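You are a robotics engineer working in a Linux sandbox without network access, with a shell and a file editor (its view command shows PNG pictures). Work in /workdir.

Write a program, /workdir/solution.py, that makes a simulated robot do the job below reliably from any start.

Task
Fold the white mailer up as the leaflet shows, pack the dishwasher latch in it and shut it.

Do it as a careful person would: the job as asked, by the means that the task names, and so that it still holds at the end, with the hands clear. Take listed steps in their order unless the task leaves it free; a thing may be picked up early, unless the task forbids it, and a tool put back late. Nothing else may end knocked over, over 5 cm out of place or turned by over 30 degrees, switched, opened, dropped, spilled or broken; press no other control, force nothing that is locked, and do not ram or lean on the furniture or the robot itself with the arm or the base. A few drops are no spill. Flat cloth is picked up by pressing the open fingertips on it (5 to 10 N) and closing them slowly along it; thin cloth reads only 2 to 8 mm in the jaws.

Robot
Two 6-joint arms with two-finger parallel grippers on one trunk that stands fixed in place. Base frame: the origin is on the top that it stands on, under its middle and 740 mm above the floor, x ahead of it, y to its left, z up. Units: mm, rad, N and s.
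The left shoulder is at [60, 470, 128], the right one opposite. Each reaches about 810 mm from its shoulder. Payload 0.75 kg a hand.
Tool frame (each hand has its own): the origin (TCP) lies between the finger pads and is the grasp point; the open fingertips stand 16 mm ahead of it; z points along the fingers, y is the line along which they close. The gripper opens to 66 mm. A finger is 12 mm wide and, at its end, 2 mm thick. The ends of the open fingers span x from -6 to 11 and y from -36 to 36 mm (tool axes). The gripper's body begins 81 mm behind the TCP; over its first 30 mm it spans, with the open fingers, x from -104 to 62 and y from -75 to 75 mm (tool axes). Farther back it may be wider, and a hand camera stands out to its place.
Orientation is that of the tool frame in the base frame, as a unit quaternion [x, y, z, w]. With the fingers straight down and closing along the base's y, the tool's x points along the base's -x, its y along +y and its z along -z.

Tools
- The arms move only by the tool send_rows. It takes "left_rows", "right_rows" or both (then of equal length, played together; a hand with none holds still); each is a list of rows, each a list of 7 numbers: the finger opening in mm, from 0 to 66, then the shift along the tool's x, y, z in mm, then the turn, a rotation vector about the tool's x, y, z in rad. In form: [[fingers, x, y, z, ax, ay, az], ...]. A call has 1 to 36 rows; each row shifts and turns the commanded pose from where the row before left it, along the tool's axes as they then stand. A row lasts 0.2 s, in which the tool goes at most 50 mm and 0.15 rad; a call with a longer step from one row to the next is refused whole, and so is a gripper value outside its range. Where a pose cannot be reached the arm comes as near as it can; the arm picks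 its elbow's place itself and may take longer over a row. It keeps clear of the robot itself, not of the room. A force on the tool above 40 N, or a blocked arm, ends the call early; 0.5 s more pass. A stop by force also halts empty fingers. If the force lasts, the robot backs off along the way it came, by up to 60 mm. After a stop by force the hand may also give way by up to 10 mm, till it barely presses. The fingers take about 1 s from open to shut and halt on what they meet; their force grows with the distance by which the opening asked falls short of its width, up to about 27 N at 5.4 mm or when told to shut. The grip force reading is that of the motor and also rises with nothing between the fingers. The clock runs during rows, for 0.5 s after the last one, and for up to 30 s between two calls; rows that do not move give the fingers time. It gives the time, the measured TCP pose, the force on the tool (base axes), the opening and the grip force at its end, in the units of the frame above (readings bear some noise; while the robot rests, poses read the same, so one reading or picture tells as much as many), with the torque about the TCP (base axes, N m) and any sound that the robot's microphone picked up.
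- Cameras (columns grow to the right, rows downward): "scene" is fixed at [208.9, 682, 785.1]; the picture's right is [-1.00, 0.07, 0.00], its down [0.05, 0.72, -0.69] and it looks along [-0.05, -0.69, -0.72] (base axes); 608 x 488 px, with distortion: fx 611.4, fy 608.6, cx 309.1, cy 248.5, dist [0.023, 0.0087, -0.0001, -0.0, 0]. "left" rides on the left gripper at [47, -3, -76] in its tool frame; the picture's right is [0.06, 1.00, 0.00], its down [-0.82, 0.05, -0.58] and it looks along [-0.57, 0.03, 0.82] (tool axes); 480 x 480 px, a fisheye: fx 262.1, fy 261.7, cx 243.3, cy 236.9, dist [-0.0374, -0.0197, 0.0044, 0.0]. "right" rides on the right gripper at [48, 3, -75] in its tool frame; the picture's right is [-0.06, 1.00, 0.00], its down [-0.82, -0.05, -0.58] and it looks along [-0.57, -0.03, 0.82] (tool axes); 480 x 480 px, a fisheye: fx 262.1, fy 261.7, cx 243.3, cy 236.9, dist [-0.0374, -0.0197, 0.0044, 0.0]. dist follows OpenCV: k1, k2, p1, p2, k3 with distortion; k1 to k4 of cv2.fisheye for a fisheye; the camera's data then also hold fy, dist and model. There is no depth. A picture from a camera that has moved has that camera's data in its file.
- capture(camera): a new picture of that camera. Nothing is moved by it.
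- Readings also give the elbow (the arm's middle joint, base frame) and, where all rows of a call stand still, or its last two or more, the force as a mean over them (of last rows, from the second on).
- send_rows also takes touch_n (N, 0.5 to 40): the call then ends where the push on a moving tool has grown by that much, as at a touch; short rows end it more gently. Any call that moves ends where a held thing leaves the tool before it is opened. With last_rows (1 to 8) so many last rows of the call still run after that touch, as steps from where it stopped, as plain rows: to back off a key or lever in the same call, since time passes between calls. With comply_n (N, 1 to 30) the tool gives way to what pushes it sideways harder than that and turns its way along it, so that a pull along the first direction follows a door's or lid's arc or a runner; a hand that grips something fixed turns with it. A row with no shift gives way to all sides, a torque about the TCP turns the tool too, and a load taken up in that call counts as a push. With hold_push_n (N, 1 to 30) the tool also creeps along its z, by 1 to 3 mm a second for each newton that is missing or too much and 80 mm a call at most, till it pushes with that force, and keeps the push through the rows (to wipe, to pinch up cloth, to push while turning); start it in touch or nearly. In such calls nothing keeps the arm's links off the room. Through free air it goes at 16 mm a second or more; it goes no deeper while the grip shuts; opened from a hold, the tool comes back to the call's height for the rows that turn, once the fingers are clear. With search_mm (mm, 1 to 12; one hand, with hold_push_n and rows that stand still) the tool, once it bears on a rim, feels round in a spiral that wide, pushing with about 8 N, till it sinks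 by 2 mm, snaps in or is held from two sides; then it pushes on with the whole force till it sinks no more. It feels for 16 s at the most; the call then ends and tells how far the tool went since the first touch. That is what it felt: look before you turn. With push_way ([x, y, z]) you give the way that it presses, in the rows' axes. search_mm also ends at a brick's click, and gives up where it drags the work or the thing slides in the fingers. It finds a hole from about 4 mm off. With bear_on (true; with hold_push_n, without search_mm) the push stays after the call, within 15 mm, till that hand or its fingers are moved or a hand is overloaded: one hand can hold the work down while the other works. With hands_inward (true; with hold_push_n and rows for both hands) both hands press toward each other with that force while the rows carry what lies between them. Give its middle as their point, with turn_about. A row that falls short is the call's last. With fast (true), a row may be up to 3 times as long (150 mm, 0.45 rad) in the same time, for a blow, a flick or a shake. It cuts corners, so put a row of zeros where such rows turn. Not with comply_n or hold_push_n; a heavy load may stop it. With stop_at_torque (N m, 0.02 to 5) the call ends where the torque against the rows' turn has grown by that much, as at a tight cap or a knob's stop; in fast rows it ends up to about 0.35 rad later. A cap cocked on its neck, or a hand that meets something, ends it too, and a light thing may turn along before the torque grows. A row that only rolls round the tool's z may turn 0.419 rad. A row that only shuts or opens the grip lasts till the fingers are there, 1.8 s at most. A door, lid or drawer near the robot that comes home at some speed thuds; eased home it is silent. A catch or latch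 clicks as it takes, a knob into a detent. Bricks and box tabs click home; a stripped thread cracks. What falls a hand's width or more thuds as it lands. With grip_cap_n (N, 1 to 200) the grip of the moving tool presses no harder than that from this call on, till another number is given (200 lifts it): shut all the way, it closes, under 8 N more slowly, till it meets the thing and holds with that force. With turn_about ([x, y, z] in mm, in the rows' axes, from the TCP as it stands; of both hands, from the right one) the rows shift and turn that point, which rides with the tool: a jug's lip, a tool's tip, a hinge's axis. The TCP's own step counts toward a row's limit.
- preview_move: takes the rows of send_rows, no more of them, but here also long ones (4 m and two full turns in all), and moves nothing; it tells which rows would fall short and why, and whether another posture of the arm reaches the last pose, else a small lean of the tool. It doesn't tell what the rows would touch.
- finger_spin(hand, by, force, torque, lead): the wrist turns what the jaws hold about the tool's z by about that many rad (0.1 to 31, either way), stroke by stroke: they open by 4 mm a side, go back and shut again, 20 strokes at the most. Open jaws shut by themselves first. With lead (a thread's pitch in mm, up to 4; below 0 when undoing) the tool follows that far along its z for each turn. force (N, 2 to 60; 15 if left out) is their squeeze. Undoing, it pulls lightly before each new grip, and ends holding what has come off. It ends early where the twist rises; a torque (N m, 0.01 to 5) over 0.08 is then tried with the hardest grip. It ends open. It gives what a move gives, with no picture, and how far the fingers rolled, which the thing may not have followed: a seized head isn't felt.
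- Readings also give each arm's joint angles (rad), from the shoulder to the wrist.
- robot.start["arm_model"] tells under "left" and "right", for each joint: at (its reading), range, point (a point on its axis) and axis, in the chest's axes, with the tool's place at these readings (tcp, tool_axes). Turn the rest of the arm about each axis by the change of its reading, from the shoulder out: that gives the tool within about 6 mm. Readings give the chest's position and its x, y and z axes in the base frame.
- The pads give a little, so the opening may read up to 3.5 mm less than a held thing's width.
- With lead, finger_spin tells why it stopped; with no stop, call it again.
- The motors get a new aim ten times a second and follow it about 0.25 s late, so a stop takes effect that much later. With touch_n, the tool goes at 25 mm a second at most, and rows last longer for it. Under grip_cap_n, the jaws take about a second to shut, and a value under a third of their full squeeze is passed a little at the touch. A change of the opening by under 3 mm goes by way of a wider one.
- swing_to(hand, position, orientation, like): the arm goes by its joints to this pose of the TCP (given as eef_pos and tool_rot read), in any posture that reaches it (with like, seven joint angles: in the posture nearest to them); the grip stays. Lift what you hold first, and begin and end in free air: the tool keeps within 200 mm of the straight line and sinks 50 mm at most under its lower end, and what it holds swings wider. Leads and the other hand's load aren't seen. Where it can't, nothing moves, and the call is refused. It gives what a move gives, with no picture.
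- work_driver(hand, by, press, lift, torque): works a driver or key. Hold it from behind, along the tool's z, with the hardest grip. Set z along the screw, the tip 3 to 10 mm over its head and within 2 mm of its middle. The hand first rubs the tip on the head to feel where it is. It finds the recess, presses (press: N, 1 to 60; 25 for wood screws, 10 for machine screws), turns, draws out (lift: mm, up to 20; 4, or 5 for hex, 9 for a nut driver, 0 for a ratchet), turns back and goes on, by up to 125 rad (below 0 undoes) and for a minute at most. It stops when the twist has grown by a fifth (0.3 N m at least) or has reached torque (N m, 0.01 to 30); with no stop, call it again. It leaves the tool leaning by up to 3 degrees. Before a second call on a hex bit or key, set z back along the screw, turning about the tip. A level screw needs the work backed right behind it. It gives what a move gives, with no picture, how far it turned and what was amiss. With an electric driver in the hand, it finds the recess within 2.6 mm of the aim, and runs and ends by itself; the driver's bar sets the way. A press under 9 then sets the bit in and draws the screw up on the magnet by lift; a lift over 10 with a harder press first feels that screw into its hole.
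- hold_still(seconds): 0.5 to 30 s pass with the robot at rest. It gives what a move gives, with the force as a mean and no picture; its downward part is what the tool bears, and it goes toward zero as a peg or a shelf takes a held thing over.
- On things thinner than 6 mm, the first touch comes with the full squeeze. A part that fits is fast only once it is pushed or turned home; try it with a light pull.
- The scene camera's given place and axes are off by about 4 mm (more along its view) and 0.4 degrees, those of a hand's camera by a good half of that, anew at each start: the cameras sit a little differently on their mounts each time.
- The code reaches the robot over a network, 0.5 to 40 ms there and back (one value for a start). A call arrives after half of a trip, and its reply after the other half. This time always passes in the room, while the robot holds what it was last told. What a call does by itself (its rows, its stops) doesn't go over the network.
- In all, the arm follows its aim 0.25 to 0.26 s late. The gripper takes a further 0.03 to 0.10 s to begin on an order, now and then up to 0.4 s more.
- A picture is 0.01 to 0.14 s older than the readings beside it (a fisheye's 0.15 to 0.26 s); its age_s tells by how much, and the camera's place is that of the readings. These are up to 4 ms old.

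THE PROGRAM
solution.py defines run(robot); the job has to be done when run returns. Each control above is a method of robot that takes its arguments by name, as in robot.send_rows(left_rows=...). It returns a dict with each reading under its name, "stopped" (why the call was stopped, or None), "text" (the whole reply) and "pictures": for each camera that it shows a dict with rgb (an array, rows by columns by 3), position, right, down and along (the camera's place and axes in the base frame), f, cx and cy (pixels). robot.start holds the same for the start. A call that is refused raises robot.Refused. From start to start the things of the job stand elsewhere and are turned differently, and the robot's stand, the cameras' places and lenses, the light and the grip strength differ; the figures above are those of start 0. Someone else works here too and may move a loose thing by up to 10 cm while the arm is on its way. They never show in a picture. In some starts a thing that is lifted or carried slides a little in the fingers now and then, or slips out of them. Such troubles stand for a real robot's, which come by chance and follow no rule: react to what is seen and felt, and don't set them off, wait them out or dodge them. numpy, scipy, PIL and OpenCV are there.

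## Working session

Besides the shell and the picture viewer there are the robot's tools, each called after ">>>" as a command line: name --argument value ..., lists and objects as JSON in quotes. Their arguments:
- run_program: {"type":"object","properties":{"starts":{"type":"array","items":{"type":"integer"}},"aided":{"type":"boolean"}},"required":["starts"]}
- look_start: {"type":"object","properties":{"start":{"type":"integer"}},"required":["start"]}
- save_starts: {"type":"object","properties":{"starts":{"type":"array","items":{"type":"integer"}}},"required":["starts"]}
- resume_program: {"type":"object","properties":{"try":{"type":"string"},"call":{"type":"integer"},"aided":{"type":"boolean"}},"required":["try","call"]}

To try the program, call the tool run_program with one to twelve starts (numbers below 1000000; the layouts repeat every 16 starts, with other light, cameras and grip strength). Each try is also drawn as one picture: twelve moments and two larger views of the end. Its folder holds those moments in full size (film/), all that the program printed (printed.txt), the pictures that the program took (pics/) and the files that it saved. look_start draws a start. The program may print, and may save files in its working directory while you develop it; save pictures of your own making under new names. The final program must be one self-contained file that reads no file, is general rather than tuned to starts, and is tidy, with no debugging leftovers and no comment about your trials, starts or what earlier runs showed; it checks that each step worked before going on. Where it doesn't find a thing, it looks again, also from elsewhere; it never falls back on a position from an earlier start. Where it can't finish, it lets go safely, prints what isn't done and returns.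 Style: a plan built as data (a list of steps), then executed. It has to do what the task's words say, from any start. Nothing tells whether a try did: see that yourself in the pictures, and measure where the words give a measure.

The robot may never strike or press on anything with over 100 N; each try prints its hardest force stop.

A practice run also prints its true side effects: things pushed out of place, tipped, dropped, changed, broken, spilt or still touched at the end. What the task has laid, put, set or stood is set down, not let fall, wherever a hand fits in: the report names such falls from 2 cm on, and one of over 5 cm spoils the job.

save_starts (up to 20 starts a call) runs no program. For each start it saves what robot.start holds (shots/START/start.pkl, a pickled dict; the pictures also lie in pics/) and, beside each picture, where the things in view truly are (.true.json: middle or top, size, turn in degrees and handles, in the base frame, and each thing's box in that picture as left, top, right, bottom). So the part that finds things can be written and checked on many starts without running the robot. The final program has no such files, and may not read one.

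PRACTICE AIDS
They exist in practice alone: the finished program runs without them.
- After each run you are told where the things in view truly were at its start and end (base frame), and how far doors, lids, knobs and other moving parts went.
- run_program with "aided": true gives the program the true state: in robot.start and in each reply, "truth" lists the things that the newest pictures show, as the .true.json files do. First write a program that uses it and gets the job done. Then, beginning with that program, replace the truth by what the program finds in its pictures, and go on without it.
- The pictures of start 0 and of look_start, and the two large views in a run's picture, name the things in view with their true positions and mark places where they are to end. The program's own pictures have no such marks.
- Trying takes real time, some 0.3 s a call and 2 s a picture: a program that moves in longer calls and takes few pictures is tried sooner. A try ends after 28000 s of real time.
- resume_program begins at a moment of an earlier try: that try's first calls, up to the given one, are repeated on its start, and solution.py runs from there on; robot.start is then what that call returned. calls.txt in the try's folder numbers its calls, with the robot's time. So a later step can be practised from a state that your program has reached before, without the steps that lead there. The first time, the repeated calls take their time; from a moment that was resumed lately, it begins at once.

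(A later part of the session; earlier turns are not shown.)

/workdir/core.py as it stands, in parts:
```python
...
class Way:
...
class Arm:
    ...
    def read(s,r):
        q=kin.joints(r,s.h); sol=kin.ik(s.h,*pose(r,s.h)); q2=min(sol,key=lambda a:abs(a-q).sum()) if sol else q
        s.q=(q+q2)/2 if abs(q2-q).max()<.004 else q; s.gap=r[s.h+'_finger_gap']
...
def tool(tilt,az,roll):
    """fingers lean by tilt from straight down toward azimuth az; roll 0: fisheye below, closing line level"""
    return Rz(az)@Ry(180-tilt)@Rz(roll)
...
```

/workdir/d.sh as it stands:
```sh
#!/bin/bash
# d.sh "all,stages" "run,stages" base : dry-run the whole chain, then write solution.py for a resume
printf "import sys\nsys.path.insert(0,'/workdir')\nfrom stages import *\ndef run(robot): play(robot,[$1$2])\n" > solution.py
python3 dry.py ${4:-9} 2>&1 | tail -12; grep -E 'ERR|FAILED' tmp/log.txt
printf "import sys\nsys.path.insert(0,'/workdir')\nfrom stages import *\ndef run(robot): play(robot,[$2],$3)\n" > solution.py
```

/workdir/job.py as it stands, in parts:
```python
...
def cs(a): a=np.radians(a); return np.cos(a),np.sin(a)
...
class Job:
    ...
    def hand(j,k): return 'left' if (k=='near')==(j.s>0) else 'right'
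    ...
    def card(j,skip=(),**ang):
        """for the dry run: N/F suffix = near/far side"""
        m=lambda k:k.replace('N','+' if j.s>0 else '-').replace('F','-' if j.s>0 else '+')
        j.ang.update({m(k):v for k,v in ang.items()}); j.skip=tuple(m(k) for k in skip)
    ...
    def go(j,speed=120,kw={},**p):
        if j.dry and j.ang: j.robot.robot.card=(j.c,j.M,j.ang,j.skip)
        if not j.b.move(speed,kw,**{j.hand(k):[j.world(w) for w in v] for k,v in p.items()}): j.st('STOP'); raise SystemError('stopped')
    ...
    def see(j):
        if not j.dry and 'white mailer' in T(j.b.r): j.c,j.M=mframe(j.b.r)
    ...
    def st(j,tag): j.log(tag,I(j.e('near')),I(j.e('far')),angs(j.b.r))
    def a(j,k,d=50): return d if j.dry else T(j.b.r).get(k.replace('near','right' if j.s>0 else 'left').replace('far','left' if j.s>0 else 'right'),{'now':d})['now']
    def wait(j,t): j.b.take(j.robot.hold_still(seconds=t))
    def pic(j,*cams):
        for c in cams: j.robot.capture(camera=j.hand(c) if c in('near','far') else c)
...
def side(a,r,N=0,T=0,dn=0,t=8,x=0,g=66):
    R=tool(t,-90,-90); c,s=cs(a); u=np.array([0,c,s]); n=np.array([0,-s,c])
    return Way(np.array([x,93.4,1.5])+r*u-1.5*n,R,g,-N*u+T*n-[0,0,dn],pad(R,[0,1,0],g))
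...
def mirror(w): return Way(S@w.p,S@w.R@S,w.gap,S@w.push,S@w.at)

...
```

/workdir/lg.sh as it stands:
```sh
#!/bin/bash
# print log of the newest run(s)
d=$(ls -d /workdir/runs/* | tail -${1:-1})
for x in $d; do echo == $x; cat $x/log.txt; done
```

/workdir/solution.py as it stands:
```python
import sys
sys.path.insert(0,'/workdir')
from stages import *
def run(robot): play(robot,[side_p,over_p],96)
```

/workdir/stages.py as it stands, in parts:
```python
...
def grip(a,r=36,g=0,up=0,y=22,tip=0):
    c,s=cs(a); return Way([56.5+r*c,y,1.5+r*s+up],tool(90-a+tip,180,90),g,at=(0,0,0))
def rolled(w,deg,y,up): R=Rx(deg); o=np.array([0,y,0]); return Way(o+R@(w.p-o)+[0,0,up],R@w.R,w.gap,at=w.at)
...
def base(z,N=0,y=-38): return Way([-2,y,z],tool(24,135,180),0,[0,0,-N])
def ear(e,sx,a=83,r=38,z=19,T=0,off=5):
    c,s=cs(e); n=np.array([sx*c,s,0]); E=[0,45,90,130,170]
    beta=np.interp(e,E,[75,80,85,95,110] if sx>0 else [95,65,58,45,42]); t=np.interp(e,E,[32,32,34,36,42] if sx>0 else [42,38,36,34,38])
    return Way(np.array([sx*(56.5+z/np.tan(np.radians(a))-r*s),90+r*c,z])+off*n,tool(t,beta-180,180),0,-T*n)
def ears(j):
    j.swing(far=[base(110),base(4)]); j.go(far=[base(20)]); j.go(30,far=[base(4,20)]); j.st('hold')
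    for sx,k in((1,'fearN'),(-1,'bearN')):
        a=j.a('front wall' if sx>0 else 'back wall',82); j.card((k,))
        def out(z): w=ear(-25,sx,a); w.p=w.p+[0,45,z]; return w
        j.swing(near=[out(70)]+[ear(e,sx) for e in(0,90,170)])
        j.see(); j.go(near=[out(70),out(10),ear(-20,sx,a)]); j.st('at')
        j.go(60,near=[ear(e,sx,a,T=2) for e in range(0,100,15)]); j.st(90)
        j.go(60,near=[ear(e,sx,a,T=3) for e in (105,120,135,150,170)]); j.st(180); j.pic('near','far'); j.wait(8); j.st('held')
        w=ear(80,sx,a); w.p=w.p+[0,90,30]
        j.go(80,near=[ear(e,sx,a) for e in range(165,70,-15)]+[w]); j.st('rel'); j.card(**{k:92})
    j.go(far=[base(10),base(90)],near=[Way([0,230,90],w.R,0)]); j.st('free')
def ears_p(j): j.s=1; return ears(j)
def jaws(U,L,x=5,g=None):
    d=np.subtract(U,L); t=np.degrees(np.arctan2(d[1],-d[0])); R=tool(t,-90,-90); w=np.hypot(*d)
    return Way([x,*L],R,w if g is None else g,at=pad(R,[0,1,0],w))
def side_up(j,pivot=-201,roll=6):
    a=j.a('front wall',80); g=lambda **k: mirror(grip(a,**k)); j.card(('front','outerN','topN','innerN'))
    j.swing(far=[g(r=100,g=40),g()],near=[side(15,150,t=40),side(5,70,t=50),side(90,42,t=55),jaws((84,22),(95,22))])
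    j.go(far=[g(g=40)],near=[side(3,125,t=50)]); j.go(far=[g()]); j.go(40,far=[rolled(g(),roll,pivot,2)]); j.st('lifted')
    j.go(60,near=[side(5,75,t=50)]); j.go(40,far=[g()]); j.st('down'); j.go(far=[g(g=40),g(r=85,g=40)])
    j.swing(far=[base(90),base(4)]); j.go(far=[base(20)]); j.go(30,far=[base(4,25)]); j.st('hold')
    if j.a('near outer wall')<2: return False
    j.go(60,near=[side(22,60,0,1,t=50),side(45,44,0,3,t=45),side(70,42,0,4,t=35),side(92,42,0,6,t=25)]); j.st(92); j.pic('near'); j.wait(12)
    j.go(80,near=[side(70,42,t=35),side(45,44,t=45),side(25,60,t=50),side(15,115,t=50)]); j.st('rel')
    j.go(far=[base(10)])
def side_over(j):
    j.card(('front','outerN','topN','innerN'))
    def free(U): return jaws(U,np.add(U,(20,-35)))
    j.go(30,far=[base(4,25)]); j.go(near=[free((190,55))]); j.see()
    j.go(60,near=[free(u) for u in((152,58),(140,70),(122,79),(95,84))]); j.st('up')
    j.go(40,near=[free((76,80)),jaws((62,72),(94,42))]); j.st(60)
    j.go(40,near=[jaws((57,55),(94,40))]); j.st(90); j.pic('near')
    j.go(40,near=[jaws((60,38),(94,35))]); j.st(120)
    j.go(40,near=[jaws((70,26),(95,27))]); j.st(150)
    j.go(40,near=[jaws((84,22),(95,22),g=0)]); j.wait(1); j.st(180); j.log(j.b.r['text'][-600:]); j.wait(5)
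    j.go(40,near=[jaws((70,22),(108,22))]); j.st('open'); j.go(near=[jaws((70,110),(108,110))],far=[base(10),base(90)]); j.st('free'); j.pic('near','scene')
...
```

```bash
cd /workdir
python3 - <<'E'
s=open('stages.py').read()
s=s.replace("(105,120,135,150,170)]); j.st(180); j.pic('near','far'); j.wait(8)","(105,120,135,150,160)]); j.st(160); j.pic('near','far'); j.wait(12)").replace("range(165,70,-15)]+[w]","(150,135,120,105,90)]+[w]").replace("r=38,z=19","r=38,z=17")
s=s.replace("    j.go(far=[base(10),base(90)],near=[Way([0,230,90],w.R,0)]); j.st('free')","""    def nudge(x,y=108): return Way([x,y,105],tool(50,-90,180),0)
    j.card(('wingN',)); j.go(near=[nudge(-20,170),nudge(-115,170),nudge(-115)]); j.go(60,near=[nudge(-52)]); j.st('nudged'); j.go(60,near=[nudge(-85),nudge(-85,170),nudge(0,200)])
    j.go(far=[base(10),base(90)]); j.st('free')""")
i=s.index("    j.go(60,near=[side(22,60,0,1,t=50)"); k=s.index("    j.go(40,near=[jaws((84,22),(95,22),g=0)])")
s=s[:i]+'''    j.go(60,near=[side(22,68,0,1,t=50),fold(30,42,66)]); j.st('raised'); j.go(near=[fold(30,42)]); j.st('grasp')
    j.go(60,near=[fold(22,65),fold(8,90),fold(0,114)]); j.st('crease'); j.pic('near'); j.wait(15)
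    j.go(60,near=[fold(10,100),fold(30,95)]); j.go(near=[fold(25,88,36)]); j.st('open'); j.go(near=[fold(25,88,36,d=75)]); j.st('rel')
def D(a): return np.array(cs(a))
def knee(f,th): return np.array([93.4,1.5])+51*D(f)+6.7*D(f+th/2)
def fold(f,psi,g=0,d=10,x=0): return Way([x,*(knee(f,psi-f)+d*D(psi))],tool(90-psi,-90,-90),g)
def over(f,th,r=30,rl=42,out=0):
    U=knee(f,th)+r*D(f+th)+2.5*D(f+th-90)+[out,0]; L=np.array([93.4,1.5])+rl*D(f)+1.5*D(f-90)
    if f<76: L=U+44*D(-58)
    return jaws(U,L)
def side_over(j):
    j.card(('front','outerN','topN','innerN'))
    j.go(near=[over(18,58,out=60)]); j.see(); j.go(60,near=[over(18,58,out=8),over(30,60),over(45,60),over(60,62)]); j.st(60)
    j.go(60,near=[over(78,66)]); j.st(78)
    j.go(40,near=[over(86,90,rl=40)]); j.st(90); j.pic('near')
    j.go(40,near=[over(88,120,rl=35)]); j.st(120)
    j.go(40,near=[over(89,150,rl=27)]); j.st(150)
'''+s[k:]
s=s.replace("j.log(j.b.r['text'][-600:]); ","j.log(j.b.r.get(j.hand('near')+'_finger_gap')); ")
s=s.replace("a=j.a('front wall',80); g=lambda **k: mirror(grip(a,**k))","a=j.a('front wall',80); g=lambda a=a,**k: mirror(grip(a,**k))").replace("j.go(40,far=[rolled(g(),roll,pivot,2)])","j.go(40,far=[rolled(g(88),roll,pivot,2)])").replace("j.go(40,far=[g()]); j.st('down'); j.go(far=[g(g=40),g(r=85,g=40)])","j.go(40,far=[g(88)]); j.st('down'); j.go(far=[g(85,g=40),g(85,r=85,g=40)])")
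open('stages.py','w').write(s)
s=open('core.py').read()
s=s.replace("        s.r=r\n","        s.r=r\n        if 'sound' in r.get('text','').lower() or 'click' in r.get('text',''): print('SOUND',[(k,v) for k,v in r.items() if 'sound' in k or 'hear' in k],[l for l in r['text'].split('\\n') if 'sound' in l or 'click' in l])\n")
open('core.py','w').write(s)
E
./d.sh to_edge,front_up,to_a,back_up,back_over,to_b, ears_p,side_p,over_p 74
```

```text
call 45 back_over R.finger1_3-lid 2
call 46 back_over R.finger1_3-lid 4
call 69 ears_p L.eye-wing+ 5
call 71 ears_p L.finger-1_4-fear+ -1; L.rail-front 1
call 72 ears_p L.finger-1_4-fear+ 3
call 93 side_p L.eye-wing+ 1; L.eye-lid 4
call 103 over_p L.finger1_3-fear+ 0; L.finger1_3-bear+ 4
dry ok 105 calls
```

```bash
cd /workdir && sed -i 's/def fold(f,psi,g=0,d=10,x=0)/def fold(f,psi,g=0,d=10,x=10)/; s/def jaws(U,L,x=5,/def jaws(U,L,x=10,/' stages.py && ./d.sh to_edge,front_up,to_a,back_up,back_over,to_b, ears_p,side_p,over_p 74 | tail -3
```

```text
call 72 ears_p L.finger-1_4-fear+ 3
call 103 over_p L.finger1_3-fear+ 0
dry ok 105 calls
```

>>> resume_program --try "045_start9" --call 74 --aided true

```text
start 9: the program ran to its end; ended at 325 s after 64 calls; force stops 0; side effects: none; picture: runs/047_start9/film.png
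truly, at the start (base frame, mm): white mailer middle [239.0, -42.0, 2.0], turned 101.0 degrees; dishwasher latch middle [283.0, 200.0, 12.0], turned 150.0 degrees; white mailer inside top [235.0, -43.0, 3.0], turned 101.0 degrees; white mailer left front ear middle [340.0, -138.0, 2.0], turned to -0.0 degrees (shut 90.0, open 0.0); white mailer left outer wall middle [262.0, -159.0, 2.0], turned to -0.0 degrees (shut 90.0, open 0.0); white mailer front wall middle [319.0, -26.0, 2.0], turned to 0.0 degrees (shut 90.0, open 0.0); white mailer left wall top middle [268.0, -187.0, 2.0], turned to 0.0 degrees (shut 90.0, open 0.0); white mailer left inner wall middle [273.0, -215.0, 2.0], turned to 0.0 degrees (shut 90.0, open 0.0); white mailer left back ear middle [182.0, -170.0, 2.0], turned to 0.0 degrees (shut 90.0, open 0.0); white mailer right front ear middle [295.0, 86.0, 2.0], turned to -0.0 degrees (shut 90.0, open 0.0); white mailer back wall middle [158.0, -58.0, 2.0], turned to -0.0 degrees (shut 90.0, open 0.0); white mailer right inner wall middle [204.0, 131.0, 2.0], turned to 0.0 degrees (shut 90.0, open 0.0); white mailer right wall top middle [209.0, 103.0, 2.0], turned to 0.0 degrees (shut 90.0, open 0.0); white mailer right outer wall middle [215.0, 75.0, 2.0], turned to -0.0 degrees (shut 90.0, open 0.0); white mailer left lid wing middle [98.0, -173.0, 2.0], turned to 0.0 degrees (shut 90.0, open 0.0); white mailer lid middle [79.0, -74.0, 2.0], turned to -0.0 degrees (shut 90.0, open 0.0)
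truly, at the end (base frame, mm): white mailer middle [215.0, -109.0, 2.0], turned 66.0 degrees; dishwasher latch middle [283.0, 200.0, 12.0], turned 150.0 degrees; white mailer inside top [211.0, -107.0, 3.0], turned 66.0 degrees; white mailer right lid wing middle [192.0, 11.0, 108.0], turned to 1.4 degrees (shut 90.0, open 0.0); white mailer lid middle [151.0, -81.0, 107.0], turned to 1.0 degrees (shut 90.0, open 0.0); white mailer left lid wing middle [111.0, -173.0, 108.0], turned to 4.4 degrees (shut 90.0, open 0.0); white mailer right front ear middle [283.0, -42.0, 29.0], turned to 92.3 degrees (shut 90.0, open 0.0); white mailer front wall middle [269.0, -133.0, 27.0], turned to 83.0 degrees (shut 90.0, open 0.0); white mailer back wall middle [160.0, -84.0, 27.0], turned to 82.4 degrees (shut 90.0, open 0.0); white mailer right back ear middle [217.0, -16.0, 29.0], turned to 98.9 degrees (shut 90.0, open 0.0); white mailer right inner wall middle [278.0, 33.0, 37.0], turned to 63.5 degrees (shut 90.0, open 0.0); white mailer left front ear middle [223.0, -238.0, 26.0], turned to -0.8 degrees (shut 90.0, open 0.0); white mailer tuck flap middle [143.0, -77.0, 183.0], turned to 0.1 degrees (shut 90.0, open 0.0); white mailer left back ear middle [111.0, -188.0, 25.0], turned to -5.7 degrees (shut 90.0, open 0.0); white mailer left outer wall middle [166.0, -218.0, 2.0], turned to 0.9 degrees (shut 90.0, open 0.0); white mailer right outer wall middle [263.0, 0.0, 6.0], turned to 9.8 degrees (shut 90.0, open 0.0)
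truly, parts that move: white mailer left front ear turns from 90 (shut) to 0 (open) degrees: -0 at the start, -0.9 to -0 on the way, -0.8 at the end; white mailer left outer wall turns from 90 (shut) to 0 (open) degrees: -0 at the start, -0 to 2.4 on the way, 0.9 at the end; white mailer front wall turns from 90 (shut) to 0 (open) degrees: 0 at the start, 0 to 86.8 on the way, 83 at the end; white mailer left wall top turns from 90 (shut) to 0 (open) degrees: 0 at the start, 0 to 1.9 on the way, 1.2 at the end; white mailer left inner wall turns from 90 (shut) to 0 (open) degrees: 0 at the start, 0 to 1.3 on the way, 1.3 at the end; white mailer left back ear turns from 90 (shut) to 0 (open) degrees: 0 at the start, -5.8 to 0 on the way, -5.7 at the end; white mailer right front ear turns from 90 (shut) to 0 (open) degrees: -0 at the start, -0.7 to 158.7 on the way, 92.3 at the end; white mailer back wall turns from 90 (shut) to 0 (open) degrees: -0 at the start, -0 to 92.4 on the way, 82.4 at the end
```

```bash
cd /workdir && ./lg.sh
```

```text
== /workdir/runs/047_start9
-- ears_p after call 77
hold [0 0 1] [-1 -7 -0] (214,-110) y-24 BW=83 FW=82 LBE=-6 LLW=4 RBE=-6
at [-1 -2 0] [-1 -7 0] (214,-110) y-24 BW=83 FW=82 LBE=-6 LLW=4
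90 [2 1 -1] [-2 -6 -0] (214,-110) y-24 BW=83 FW=84 LBE=-6 LLW=4 RBE=-6 RFE=92
160 [2 0 0] [-2 -6 -0] (214,-110) y-24 BW=83 FW=76 LBE=-6 LLW=4 RBE=-6 RFE=158
held [1 -0 2] [-2 -6 0] (214,-109) y-24 BW=83 FW=76 LBE=-6 LLW=4 RBE=-6 RFE=158
rel [1 0 -1] [-2 -6 0] (214,-109) y-24 BW=83 FW=76 LBE=-6 LLW=4 RFE=94
at [-1 1 -0] [-2 -6 0] (214,-109) y-24 BW=83 FW=76 LBE=-6 LLW=4 RBE=-6
90 [1 1 1] [-2 -6 0] (214,-109) y-24 BW=86 FW=76 LBE=-6 LLW=4 RBE=92 RFE=94
160 [-1 2 -1] [-2 -6 0] (214,-109) y-24 BW=76 FW=76 LBE=-6 RBE=161 RFE=95
held [-3 1 -3] [-2 -5 0] (214,-109) y-24 BW=76 FW=76 LBE=-6 RBE=166 RFE=94
rel [0 0 -2] [-2 -5 0] (214,-108) y-24 BW=76 FW=76 LBE=-6 RBE=99 RFE=76
nudged [-3 -0 -2] [-2 -5 -0] (214,-108) y-24 BW=92 FW=76 LBE=-6 LLW=4 L=4 RBE=99 RLW=6
free [-0 0 -0] [1 0 1] (214,-108) y-24 BW=85 FW=76 LBE=-6 LLW=4 RLW=2
-- side_p after call 102
lifted [-1 1 -1] [-0 -1 -0] (214,-108) y-24 t8 BW=84 FW=82 LBE=-6 LLW=4 LOW=2 LWT=2 RBE=99 RFE=76
down [0 0 -0] [0 0 1] (215,-107) y-24 t1 BW=83 FW=87 LBE=-6 RBE=99 RFE=76 RIW=4 RLW=2 ROW=9 RWT=4
hold [1 -1 -0] [-2 -7 0] (214,-110) y-24 BW=82 FW=83 LBE=-6 RBE=99 RFE=76 RIW=4 RLW=2 ROW=10 RWT=5
raised [-4 -2 -1] [-2 -7 0] (214,-110) y-24 BW=82 FW=83 LBE=-6 RBE=99 RFE=76 RIW=6 RLW=2 ROW=10 RWT=6
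grasp [2 3 -2] [-2 -7 -0] (214,-110) y-24 BW=82 FW=83 LBE=-6 RBE=99 RFE=76 RIW=8 RLW=2 ROW=26 RWT=8
crease [1 0 2] [-2 -7 0] (214,-110) y-24 BW=82 FW=83 LBE=-6 RBE=99 RFE=76 RIW=93 RLW=2 ROW=4 RWT=16
open [-0 -0 -0] [-2 -6 0] (214,-109) y-24 BW=82 FW=83 LBE=-6 LLW=4 RBE=99 RFE=76 RIW=58 ROW=10 RWT=6
rel [0 1 -0] [-2 -6 0] (214,-109) y-24 BW=82 FW=83 LBE=-6 LLW=4 RBE=99 RFE=76 RIW=56 ROW=10 RWT=6
-- over_p after call 124
60 [1 4 -1] [-2 -6 -0] (214,-109) y-24 BW=82 FW=83 LBE=-6 LLW=4 RBE=99 RFE=76 RIW=98 ROW=20 RWT=14
78 [4 3 1] [-2 -6 -0] (214,-109) y-24 BW=82 FW=83 LBE=-6 LLW=4 RBE=99 RFE=79 RIW=122 ROW=19 RWT=14
90 [-1 -1 1] [-2 -6 -0] (214,-109) y-24 BW=82 FW=83 LBE=-6 LLW=4 RBE=99 RFE=82 RIW=66 ROW=10 RWT=6
120 [1 -0 0] [-2 -6 -0] (214,-109) y-24 BW=82 FW=83 LBE=-6 RBE=99 RFE=86 RIW=64 ROW=10 RWT=6
150 [-0 -0 1] [-2 -6 -0] (214,-109) y-24 BW=82 FW=83 LBE=-6 RBE=99 RFE=88 RIW=64 ROW=10 RWT=6
180 [-0 -1 5] [-2 -6 -0] (214,-109) y-24 BW=82 FW=83 LBE=-6 RBE=99 RFE=92 RIW=64 ROW=10 RWT=6
1.9
open [0 -1 0] [-2 -6 -0] (214,-109) y-24 BW=82 FW=83 LBE=-6 RBE=99 RFE=92 RIW=64 ROW=10 RWT=6
free [-0 -1 1] [-1 1 -0] (215,-109) y-24 BW=82 FW=83 LBE=-6 LLW=4 RBE=99 RFE=92 RIW=64 ROW=10
-- end after call 138
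```

```bash
cd /workdir; ls; cat d.sh
```

```text
__pycache__
clr.py
coll.py
core.py
d.sh
dev.py
dry.py
fit0.py
geo.py
job.py
kin.py
lg.sh
model.py
mont.py
pics
runs
shots
solution.py
stages.py
start0
t1.py
t2.py
t3.py
t4.py
t5.py
tmp
#!/bin/bash
# d.sh "all,stages" "run,stages" base : dry-run the whole chain, then write solution.py for a resume
printf "import sys\nsys.path.insert(0,'/workdir')\nfrom stages import *\ndef run(robot): play(robot,[$1$2])\n" > solution.py
python3 dry.py ${4:-9} 2>&1 | tail -12; grep -E 'ERR|FAILED' tmp/log.txt
printf "import sys\nsys.path.insert(0,'/workdir')\nfrom stages import *\ndef run(robot): play(robot,[$2],$3)\n" > solution.py
```

```bash
cd /workdir; cat core.py; cat job.py
```

```text
import re, numpy as np, pickle, cv2
from scipy.spatial.transform import Rotation as Rot
import kin
from kin import SIDE
from dev import unit,frame,Rx,Ry,Rz,pose,T,mframe,angs,I
TIP=np.array([2.5,0,16.])
GIVE=np.radians([0.14,0.14,0.25,0.6,0.6,1.0])   # rad per N m
def gravity(h,q):
    p,R,pts,ax=kin.chain(h,q); ms=[(0.8,(pts[1]+pts[2])/2,1),(0.8,(pts[2]+pts[3])/2,3),(0.9,pts[3]+R@[-10,0,70],5)]
    return np.array([sum(ax[j]@np.cross(c-pts[j],[0,0,-9.8*m]) for m,c,k in ms if k>=j) for j in range(6)])/1000
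def sag_band(h,q):
    G=gravity(h,q)
    return np.radians([0,0.11+0.135*G[1],-0.4+0.265*G[2],0.75*G[3],0.5*G[4],0]),np.radians([0.28,0.16+0.072*abs(G[1]),0.48,0.17,0.13,0.25])
class Way:
    def __init__(s,p,R,gap=0,push=(0,0,0),at=TIP):
        s.p=np.array(p,float); s.R=R; s.gap=gap; s.push=np.array(push,float); s.at=np.array(at,float)
    @property
    def tcp(s): return s.p-s.R@s.at
class Arm:
    def __init__(s,h,r):
        s.h=h; s.dq=np.zeros(6); s.read(r); s.sync()
    def read(s,r):
        q=kin.joints(r,s.h); sol=kin.ik(s.h,*pose(r,s.h)); q2=min(sol,key=lambda a:abs(a-q).sum()) if sol else q
        s.q=(q+q2)/2 if abs(q2-q).max()<.004 else q; s.gap=r[s.h+'_finger_gap']
    def sync(s):
        s.des=s.q.copy(); s.u=np.zeros(6); s.side=np.zeros(6); s.cmd=kin.fk(s.h,s.q-sag_band(s.h,s.q)[0]); s.bias=np.zeros(6)
        p,R=s.true(); s.way=Way(p+R@TIP,R,66 if s.gap>60 else max(0,s.gap))
    def true(s): return kin.fk(s.h,s.q+s.dq)
    def solve(s,p,R,near):
        sol=kin.ik(s.h,p,R)
        if not sol: raise ValueError(f'{s.h} cannot reach {p}')
        return min(sol,key=lambda a:abs(a-near).sum())-s.dq
    def row(s,w):
        q=s.solve(w.tcp,w.R,s.des); sag,band=sag_band(s.h,q)
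        if abs(q-s.des).max()>1: raise SystemError(f'JUMP {s.h} {q} {s.des}')
        tau=kin.jac(s.h,q).T@np.r_[w.push,np.cross(w.R@w.at,w.push)]/1000; u=tau*GIVE
        s.side=np.clip(s.side+(q+u-s.des-s.u)/np.radians(0.08),-1,1); s.des=q; s.u=u
        p,R=kin.fk(s.h,q-sag+band*s.side+u+s.bias); p0,R0=s.cmd; s.cmd=(p,R); s.way=w
        return [float(np.clip(w.gap,0,66)),*map(float,R0.T@(p-p0)),*map(float,Rot.from_matrix(R0.T@R).as_rotvec())]
def blend(a,b,f):
    R=a.R@Rot.from_rotvec(Rot.from_matrix(a.R.T@b.R).as_rotvec()*f).as_matrix(); p0=a.tcp+a.R@b.at
    return Way(p0+(b.p-p0)*f,R,a.gap+(b.gap-a.gap)*f,a.push+(b.push-a.push)*f,b.at)
def margin(h,q,path):
    m=9
    for a,b in zip(path,path[1:]+path[-1:]):
        for f in (.25,.5,.75,1):
            w=blend(a,b,f); sol=kin.ik(h,w.tcp,w.R)
            if not sol: return -1
            n=min(sol,key=lambda x:abs(x-q).sum())
            if abs(n-q).max()>1.3: return -1
            q=n; m=min(m,(q-kin.LIM[:,0]).min(),(kin.LIM[:,1]-q).min())
    return m
class Bot:
    def __init__(s,robot):
        s.robot=robot; s.r=robot.start; s.arm={h:Arm(h,s.r) for h in SIDE}
    def take(s,r):
        s.r=r
        if 'sound' in r.get('text','').lower() or 'click' in r.get('text',''): print('SOUND',[(k,v) for k,v in r.items() if 'sound' in k or 'hear' in k],[l for l in r['text'].split('\n') if 'sound' in l or 'click' in l])
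        for a in s.arm.values(): a.read(r)
    def move(s,speed=120,kw={},**paths):
        pts={h:[] for h in paths}; last={h:s.arm[h].way for h in paths}
        for i in range(max(map(len,paths.values()))):
            seg={h:(last[h],w[min(i,len(w)-1)]) for h,w in paths.items()}
            n=max(max(np.linalg.norm(b.tcp-a.tcp)/(speed*.2),np.linalg.norm(Rot.from_matrix(a.R.T@b.R).as_rotvec())/min(.11,speed*.002),abs(b.gap-a.gap)/14,np.linalg.norm(b.push-a.push)/4) for a,b in seg.values())
            n=max(1,int(np.ceil(n-1e-6)))
            for h,(a,b) in seg.items(): pts[h]+=[blend(a,b,(k+1)/n) for k in range(n)]; last[h]=b
        n=len(next(iter(pts.values()))); i=0
        while i<n:
            s.take(s.robot.send_rows(**{h+'_rows':[s.arm[h].row(w) for w in v[i:i+36]] for h,v in pts.items()},**kw)); why=s.r['stopped']
            if not why: i+=36; continue
            print('STOP',why)
            for h in paths:
                a=s.arm[h]; a.sync(); a.cmd=pose(s.r,h)
            if 'left the tool' not in why: return False
            i+=max(1,int(re.search(r'row (\d+)',why)[1])-1)
        return True
    def swing(s,h,w,then=(),near=None):
        a=s.arm[h]; sol=kin.ik(h,w.tcp,w.R)
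        if not sol: raise ValueError(f'{h} cannot reach {w.p}')
        q=max(sol,key=lambda q:min(margin(h,q,[w,*then]),.25)-.01*abs(q[3]))-a.dq
        if near is not None: q=a.solve(w.tcp,w.R,near)
        sag,band=sag_band(h,q); side=np.sign(q-a.q); qc=q-sag+band*side; p,R=kin.fk(h,qc)
        s.take(s.robot.swing_to(hand=h,position=p.tolist(),orientation=Rot.from_matrix(R).as_quat().tolist(),like=np.insert(qc,2,0).tolist()))
        a.cmd=(p,R); a.des=q; a.u=np.zeros(6); a.side=side; a.bias=np.zeros(6); a.way=Way(w.p,w.R,a.way.gap,at=w.at)
        if w.gap!=a.way.gap: s.move(**{h:[w]})
    def where(s,h):
        a=s.arm[h]; p,R=a.true(); return p+R@a.way.at
    def err(s,h): return s.where(h)-s.arm[h].way.p
DQ={14:{'left':[0.59,-0.37,0.28,0.29,-1.96,-1.7],'right':[-0.31,0.44,-0.52,0.58,0.74,-0.85]},9:{'left':[-0.05,0.3,-0.32,-0.09,0.31,1.36],'right':[-0.89,-0.03,0.04,1.87,0.63,-0.94]}}
def tool(tilt,az,roll):
    """fingers lean by tilt from straight down toward azimuth az; roll 0: fisheye below, closing line level"""
    return Rz(az)@Ry(180-tilt)@Rz(roll)
class Log:
    def __init__(s): s.f=open('log.txt','w')
    def __call__(s,*a): print(*a,file=s.f,flush=True)

def low(R,gap):
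    """the lower fingertip"""
    return TIP+[0,-np.sign(R[2,1])*(gap/2+1),0]
from core import *
S=np.diag([1.,-1,1])
def pad(R,d,g=66): return TIP+[0,np.sign(R[:,1]@d)*g/2,0]
def cs(a): a=np.radians(a); return np.cos(a),np.sin(a)
class Count:
    def __init__(s,robot): s.robot=robot; s.n=0; s.start=robot.start; s.Refused=robot.Refused
    def __getattr__(s,k):
        def f(**kw): s.n+=1; return getattr(s.robot,k)(**kw)
        return f
def play(robot,stages,base=0):
    j=Job(robot)
    if base:
        for h,a in j.b.arm.items(): j.b.swing(h,a.way,near=a.q)
    for s in stages:
        j.log('--',s.__name__,'after call',base+j.robot.n); j.see()
        if j.dry: robot.tag=s.__name__
        try:
            if s(j) is False: j.log('FAILED'); return
        except (SystemError,robot.Refused) as e: j.log('ERR',e); return
    j.log('-- end after call',base+j.robot.n)
class Job:
    """poses are written for the near hand on the +y side; s=-1 mirrors them"""
    def __init__(j,robot,start=9):
        robot=Count(robot); j.robot=robot; j.b=Bot(robot); j.log=Log(); j.s=1; j.dry='dry' in j.b.r
        for h in SIDE: j.b.arm[h].dq=np.radians(DQ[start][h]); j.b.arm[h].sync()
        if not j.dry: j.b.r=dict(j.b.r,truth=robot.capture(camera='scene').get('truth',j.b.r['truth']))
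        j.c,j.M=mframe(j.b.r)
    def hand(j,k): return 'left' if (k=='near')==(j.s>0) else 'right'
    def world(j,w):
        m=S if j.s<0 else np.eye(3)
        return Way(j.c+j.M@m@w.p,j.M@m@w.R@m,w.gap,j.M@m@w.push,m@w.at)
    def card(j,skip=(),**ang):
        """for the dry run: N/F suffix = near/far side"""
        m=lambda k:k.replace('N','+' if j.s>0 else '-').replace('F','-' if j.s>0 else '+')
        j.ang.update({m(k):v for k,v in ang.items()}); j.skip=tuple(m(k) for k in skip)
    ang={}; skip=()
    def go(j,speed=120,kw={},**p):
        if j.dry and j.ang: j.robot.robot.card=(j.c,j.M,j.ang,j.skip)
        if not j.b.move(speed,kw,**{j.hand(k):[j.world(w) for w in v] for k,v in p.items()}): j.st('STOP'); raise SystemError('stopped')
    def swing(j,**p):
        if j.dry and j.ang: j.robot.robot.card=(j.c,j.M,j.ang,j.skip)
        for k,w in p.items():
            w=[j.world(x) for x in (w if isinstance(w,list) else [w])]; j.b.swing(j.hand(k),w[0],w[1:])
    def park(j,k):
        h=j.hand(k); w=Way([330,190,150],tool(10,-90,-90),j.b.arm[h].way.gap)
        if j.dry and j.ang: j.robot.robot.card=(j.c,j.M,j.ang,j.skip)
        if h=='right': w=mirror(w); w.p[1]=-310
        j.b.swing(h,w)
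    def see(j):
        if not j.dry and 'white mailer' in T(j.b.r): j.c,j.M=mframe(j.b.r)
    def e(j,k): return j.M.T@j.b.err(j.hand(k))*[1,j.s,1]
    def st(j,tag): j.log(tag,I(j.e('near')),I(j.e('far')),angs(j.b.r))
    def a(j,k,d=50): return d if j.dry else T(j.b.r).get(k.replace('near','right' if j.s>0 else 'left').replace('far','left' if j.s>0 else 'right'),{'now':d})['now']
    def wait(j,t): j.b.take(j.robot.hold_still(seconds=t))
    def pic(j,*cams):
        for c in cams: j.robot.capture(camera=j.hand(c) if c in('near','far') else c)
    def drag(j,c,yaw):
        s,j.s=j.s,1
        def two(z,N=0): return dict(near=[Way([0,110,z],tool(15,-90,-90),0,[0,0,-N])],far=[Way([0,-110,z],tool(15,90,90),0,[0,0,-N])])
        j.swing(**{k:v[0] for k,v in two(60).items()}); j.go(80,**two(10)); j.go(30,**two(4,8))
        j.c,j.M=np.array([*c,0.]),Rz(yaw); j.go(40,**two(4,8)); j.go(30,**two(8)); j.go(**two(60)); j.see(); j.s=s; j.st('dragged')
def side(a,r,N=0,T=0,dn=0,t=8,x=0,g=66):
    R=tool(t,-90,-90); c,s=cs(a); u=np.array([0,c,s]); n=np.array([0,-s,c])
    return Way(np.array([x,93.4,1.5])+r*u-1.5*n,R,g,-N*u+T*n-[0,0,dn],pad(R,[0,1,0],g))
def front(a,r,N=0,T=0,dn=0,t=5,y=55):
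    R=tool(t,180,90); c,s=cs(a); u=np.array([c,0,s]); n=np.array([-s,0,c])
    return Way(np.array([56.5,y,1.5])+r*u-1.5*n,R,66,-N*u+T*n-[0,0,dn],pad(R,[1,0,0]))
def holder(x,y,z,N=0,t=15,az=70): return Way([x,y,z],tool(t,az,180),66,[0,0,-N])
def mirror(w): return Way(S@w.p,S@w.R@S,w.gap,S@w.push,S@w.at)

def lidpt(a,lid,r):
    c1,s1=cs(a); c2,s2=cs(a+lid); return np.array([-56.5-51.2*c1-(r-51.2)*c2,1.5+51.2*s1+(r-51.2)*s2])
def wing(a,r=146.5,N=0,T=0,dn=0,t=8,lid=None):
    R=tool(t,-18,-90); l=a*.6 if lid is None else lid; x,z=lidpt(a,l,r); c,s=cs(a+l/2)
    return Way([x,103,z-1.5],R,66,Rz(-18)@[N*c+T*s,0,-N*s+T*c-dn],pad(R,[-1,0,0]))
def peg(a,lid=0,y=106,r=110,t=55):
    f=np.clip((a-10)/60,0,1); R=Ry(f*85)@tool(t+f*15,-90,90); x,z=lidpt(a,lid,r); c,s=cs(a+lid)
    return Way([x-2*s,y,z-2*c],R,66,at=low(tool(t,-90,90),66))
def pinch(t,z=3,g=66,gc=None,dn=0,x=45,y=45):
    R=Ry(-t)@tool(0,90,0); return Way([x,y,z],R,g if gc is None else gc,[0,0,-dn],pad(R,[-1,0,0],g))
def peg(a,lid=0,y=104,r=100,t=52,N=0):
    R=tool(t,-90,-90); x,z=lidpt(a,lid,r); c,s=cs(a+lid); off=13*s+(15*c if c>0 else 0)*c if c>-.3 else 6
    return Way([x-off*s,y,max(6,z-off*c)],R,0,[N*s,0,N*c])
```

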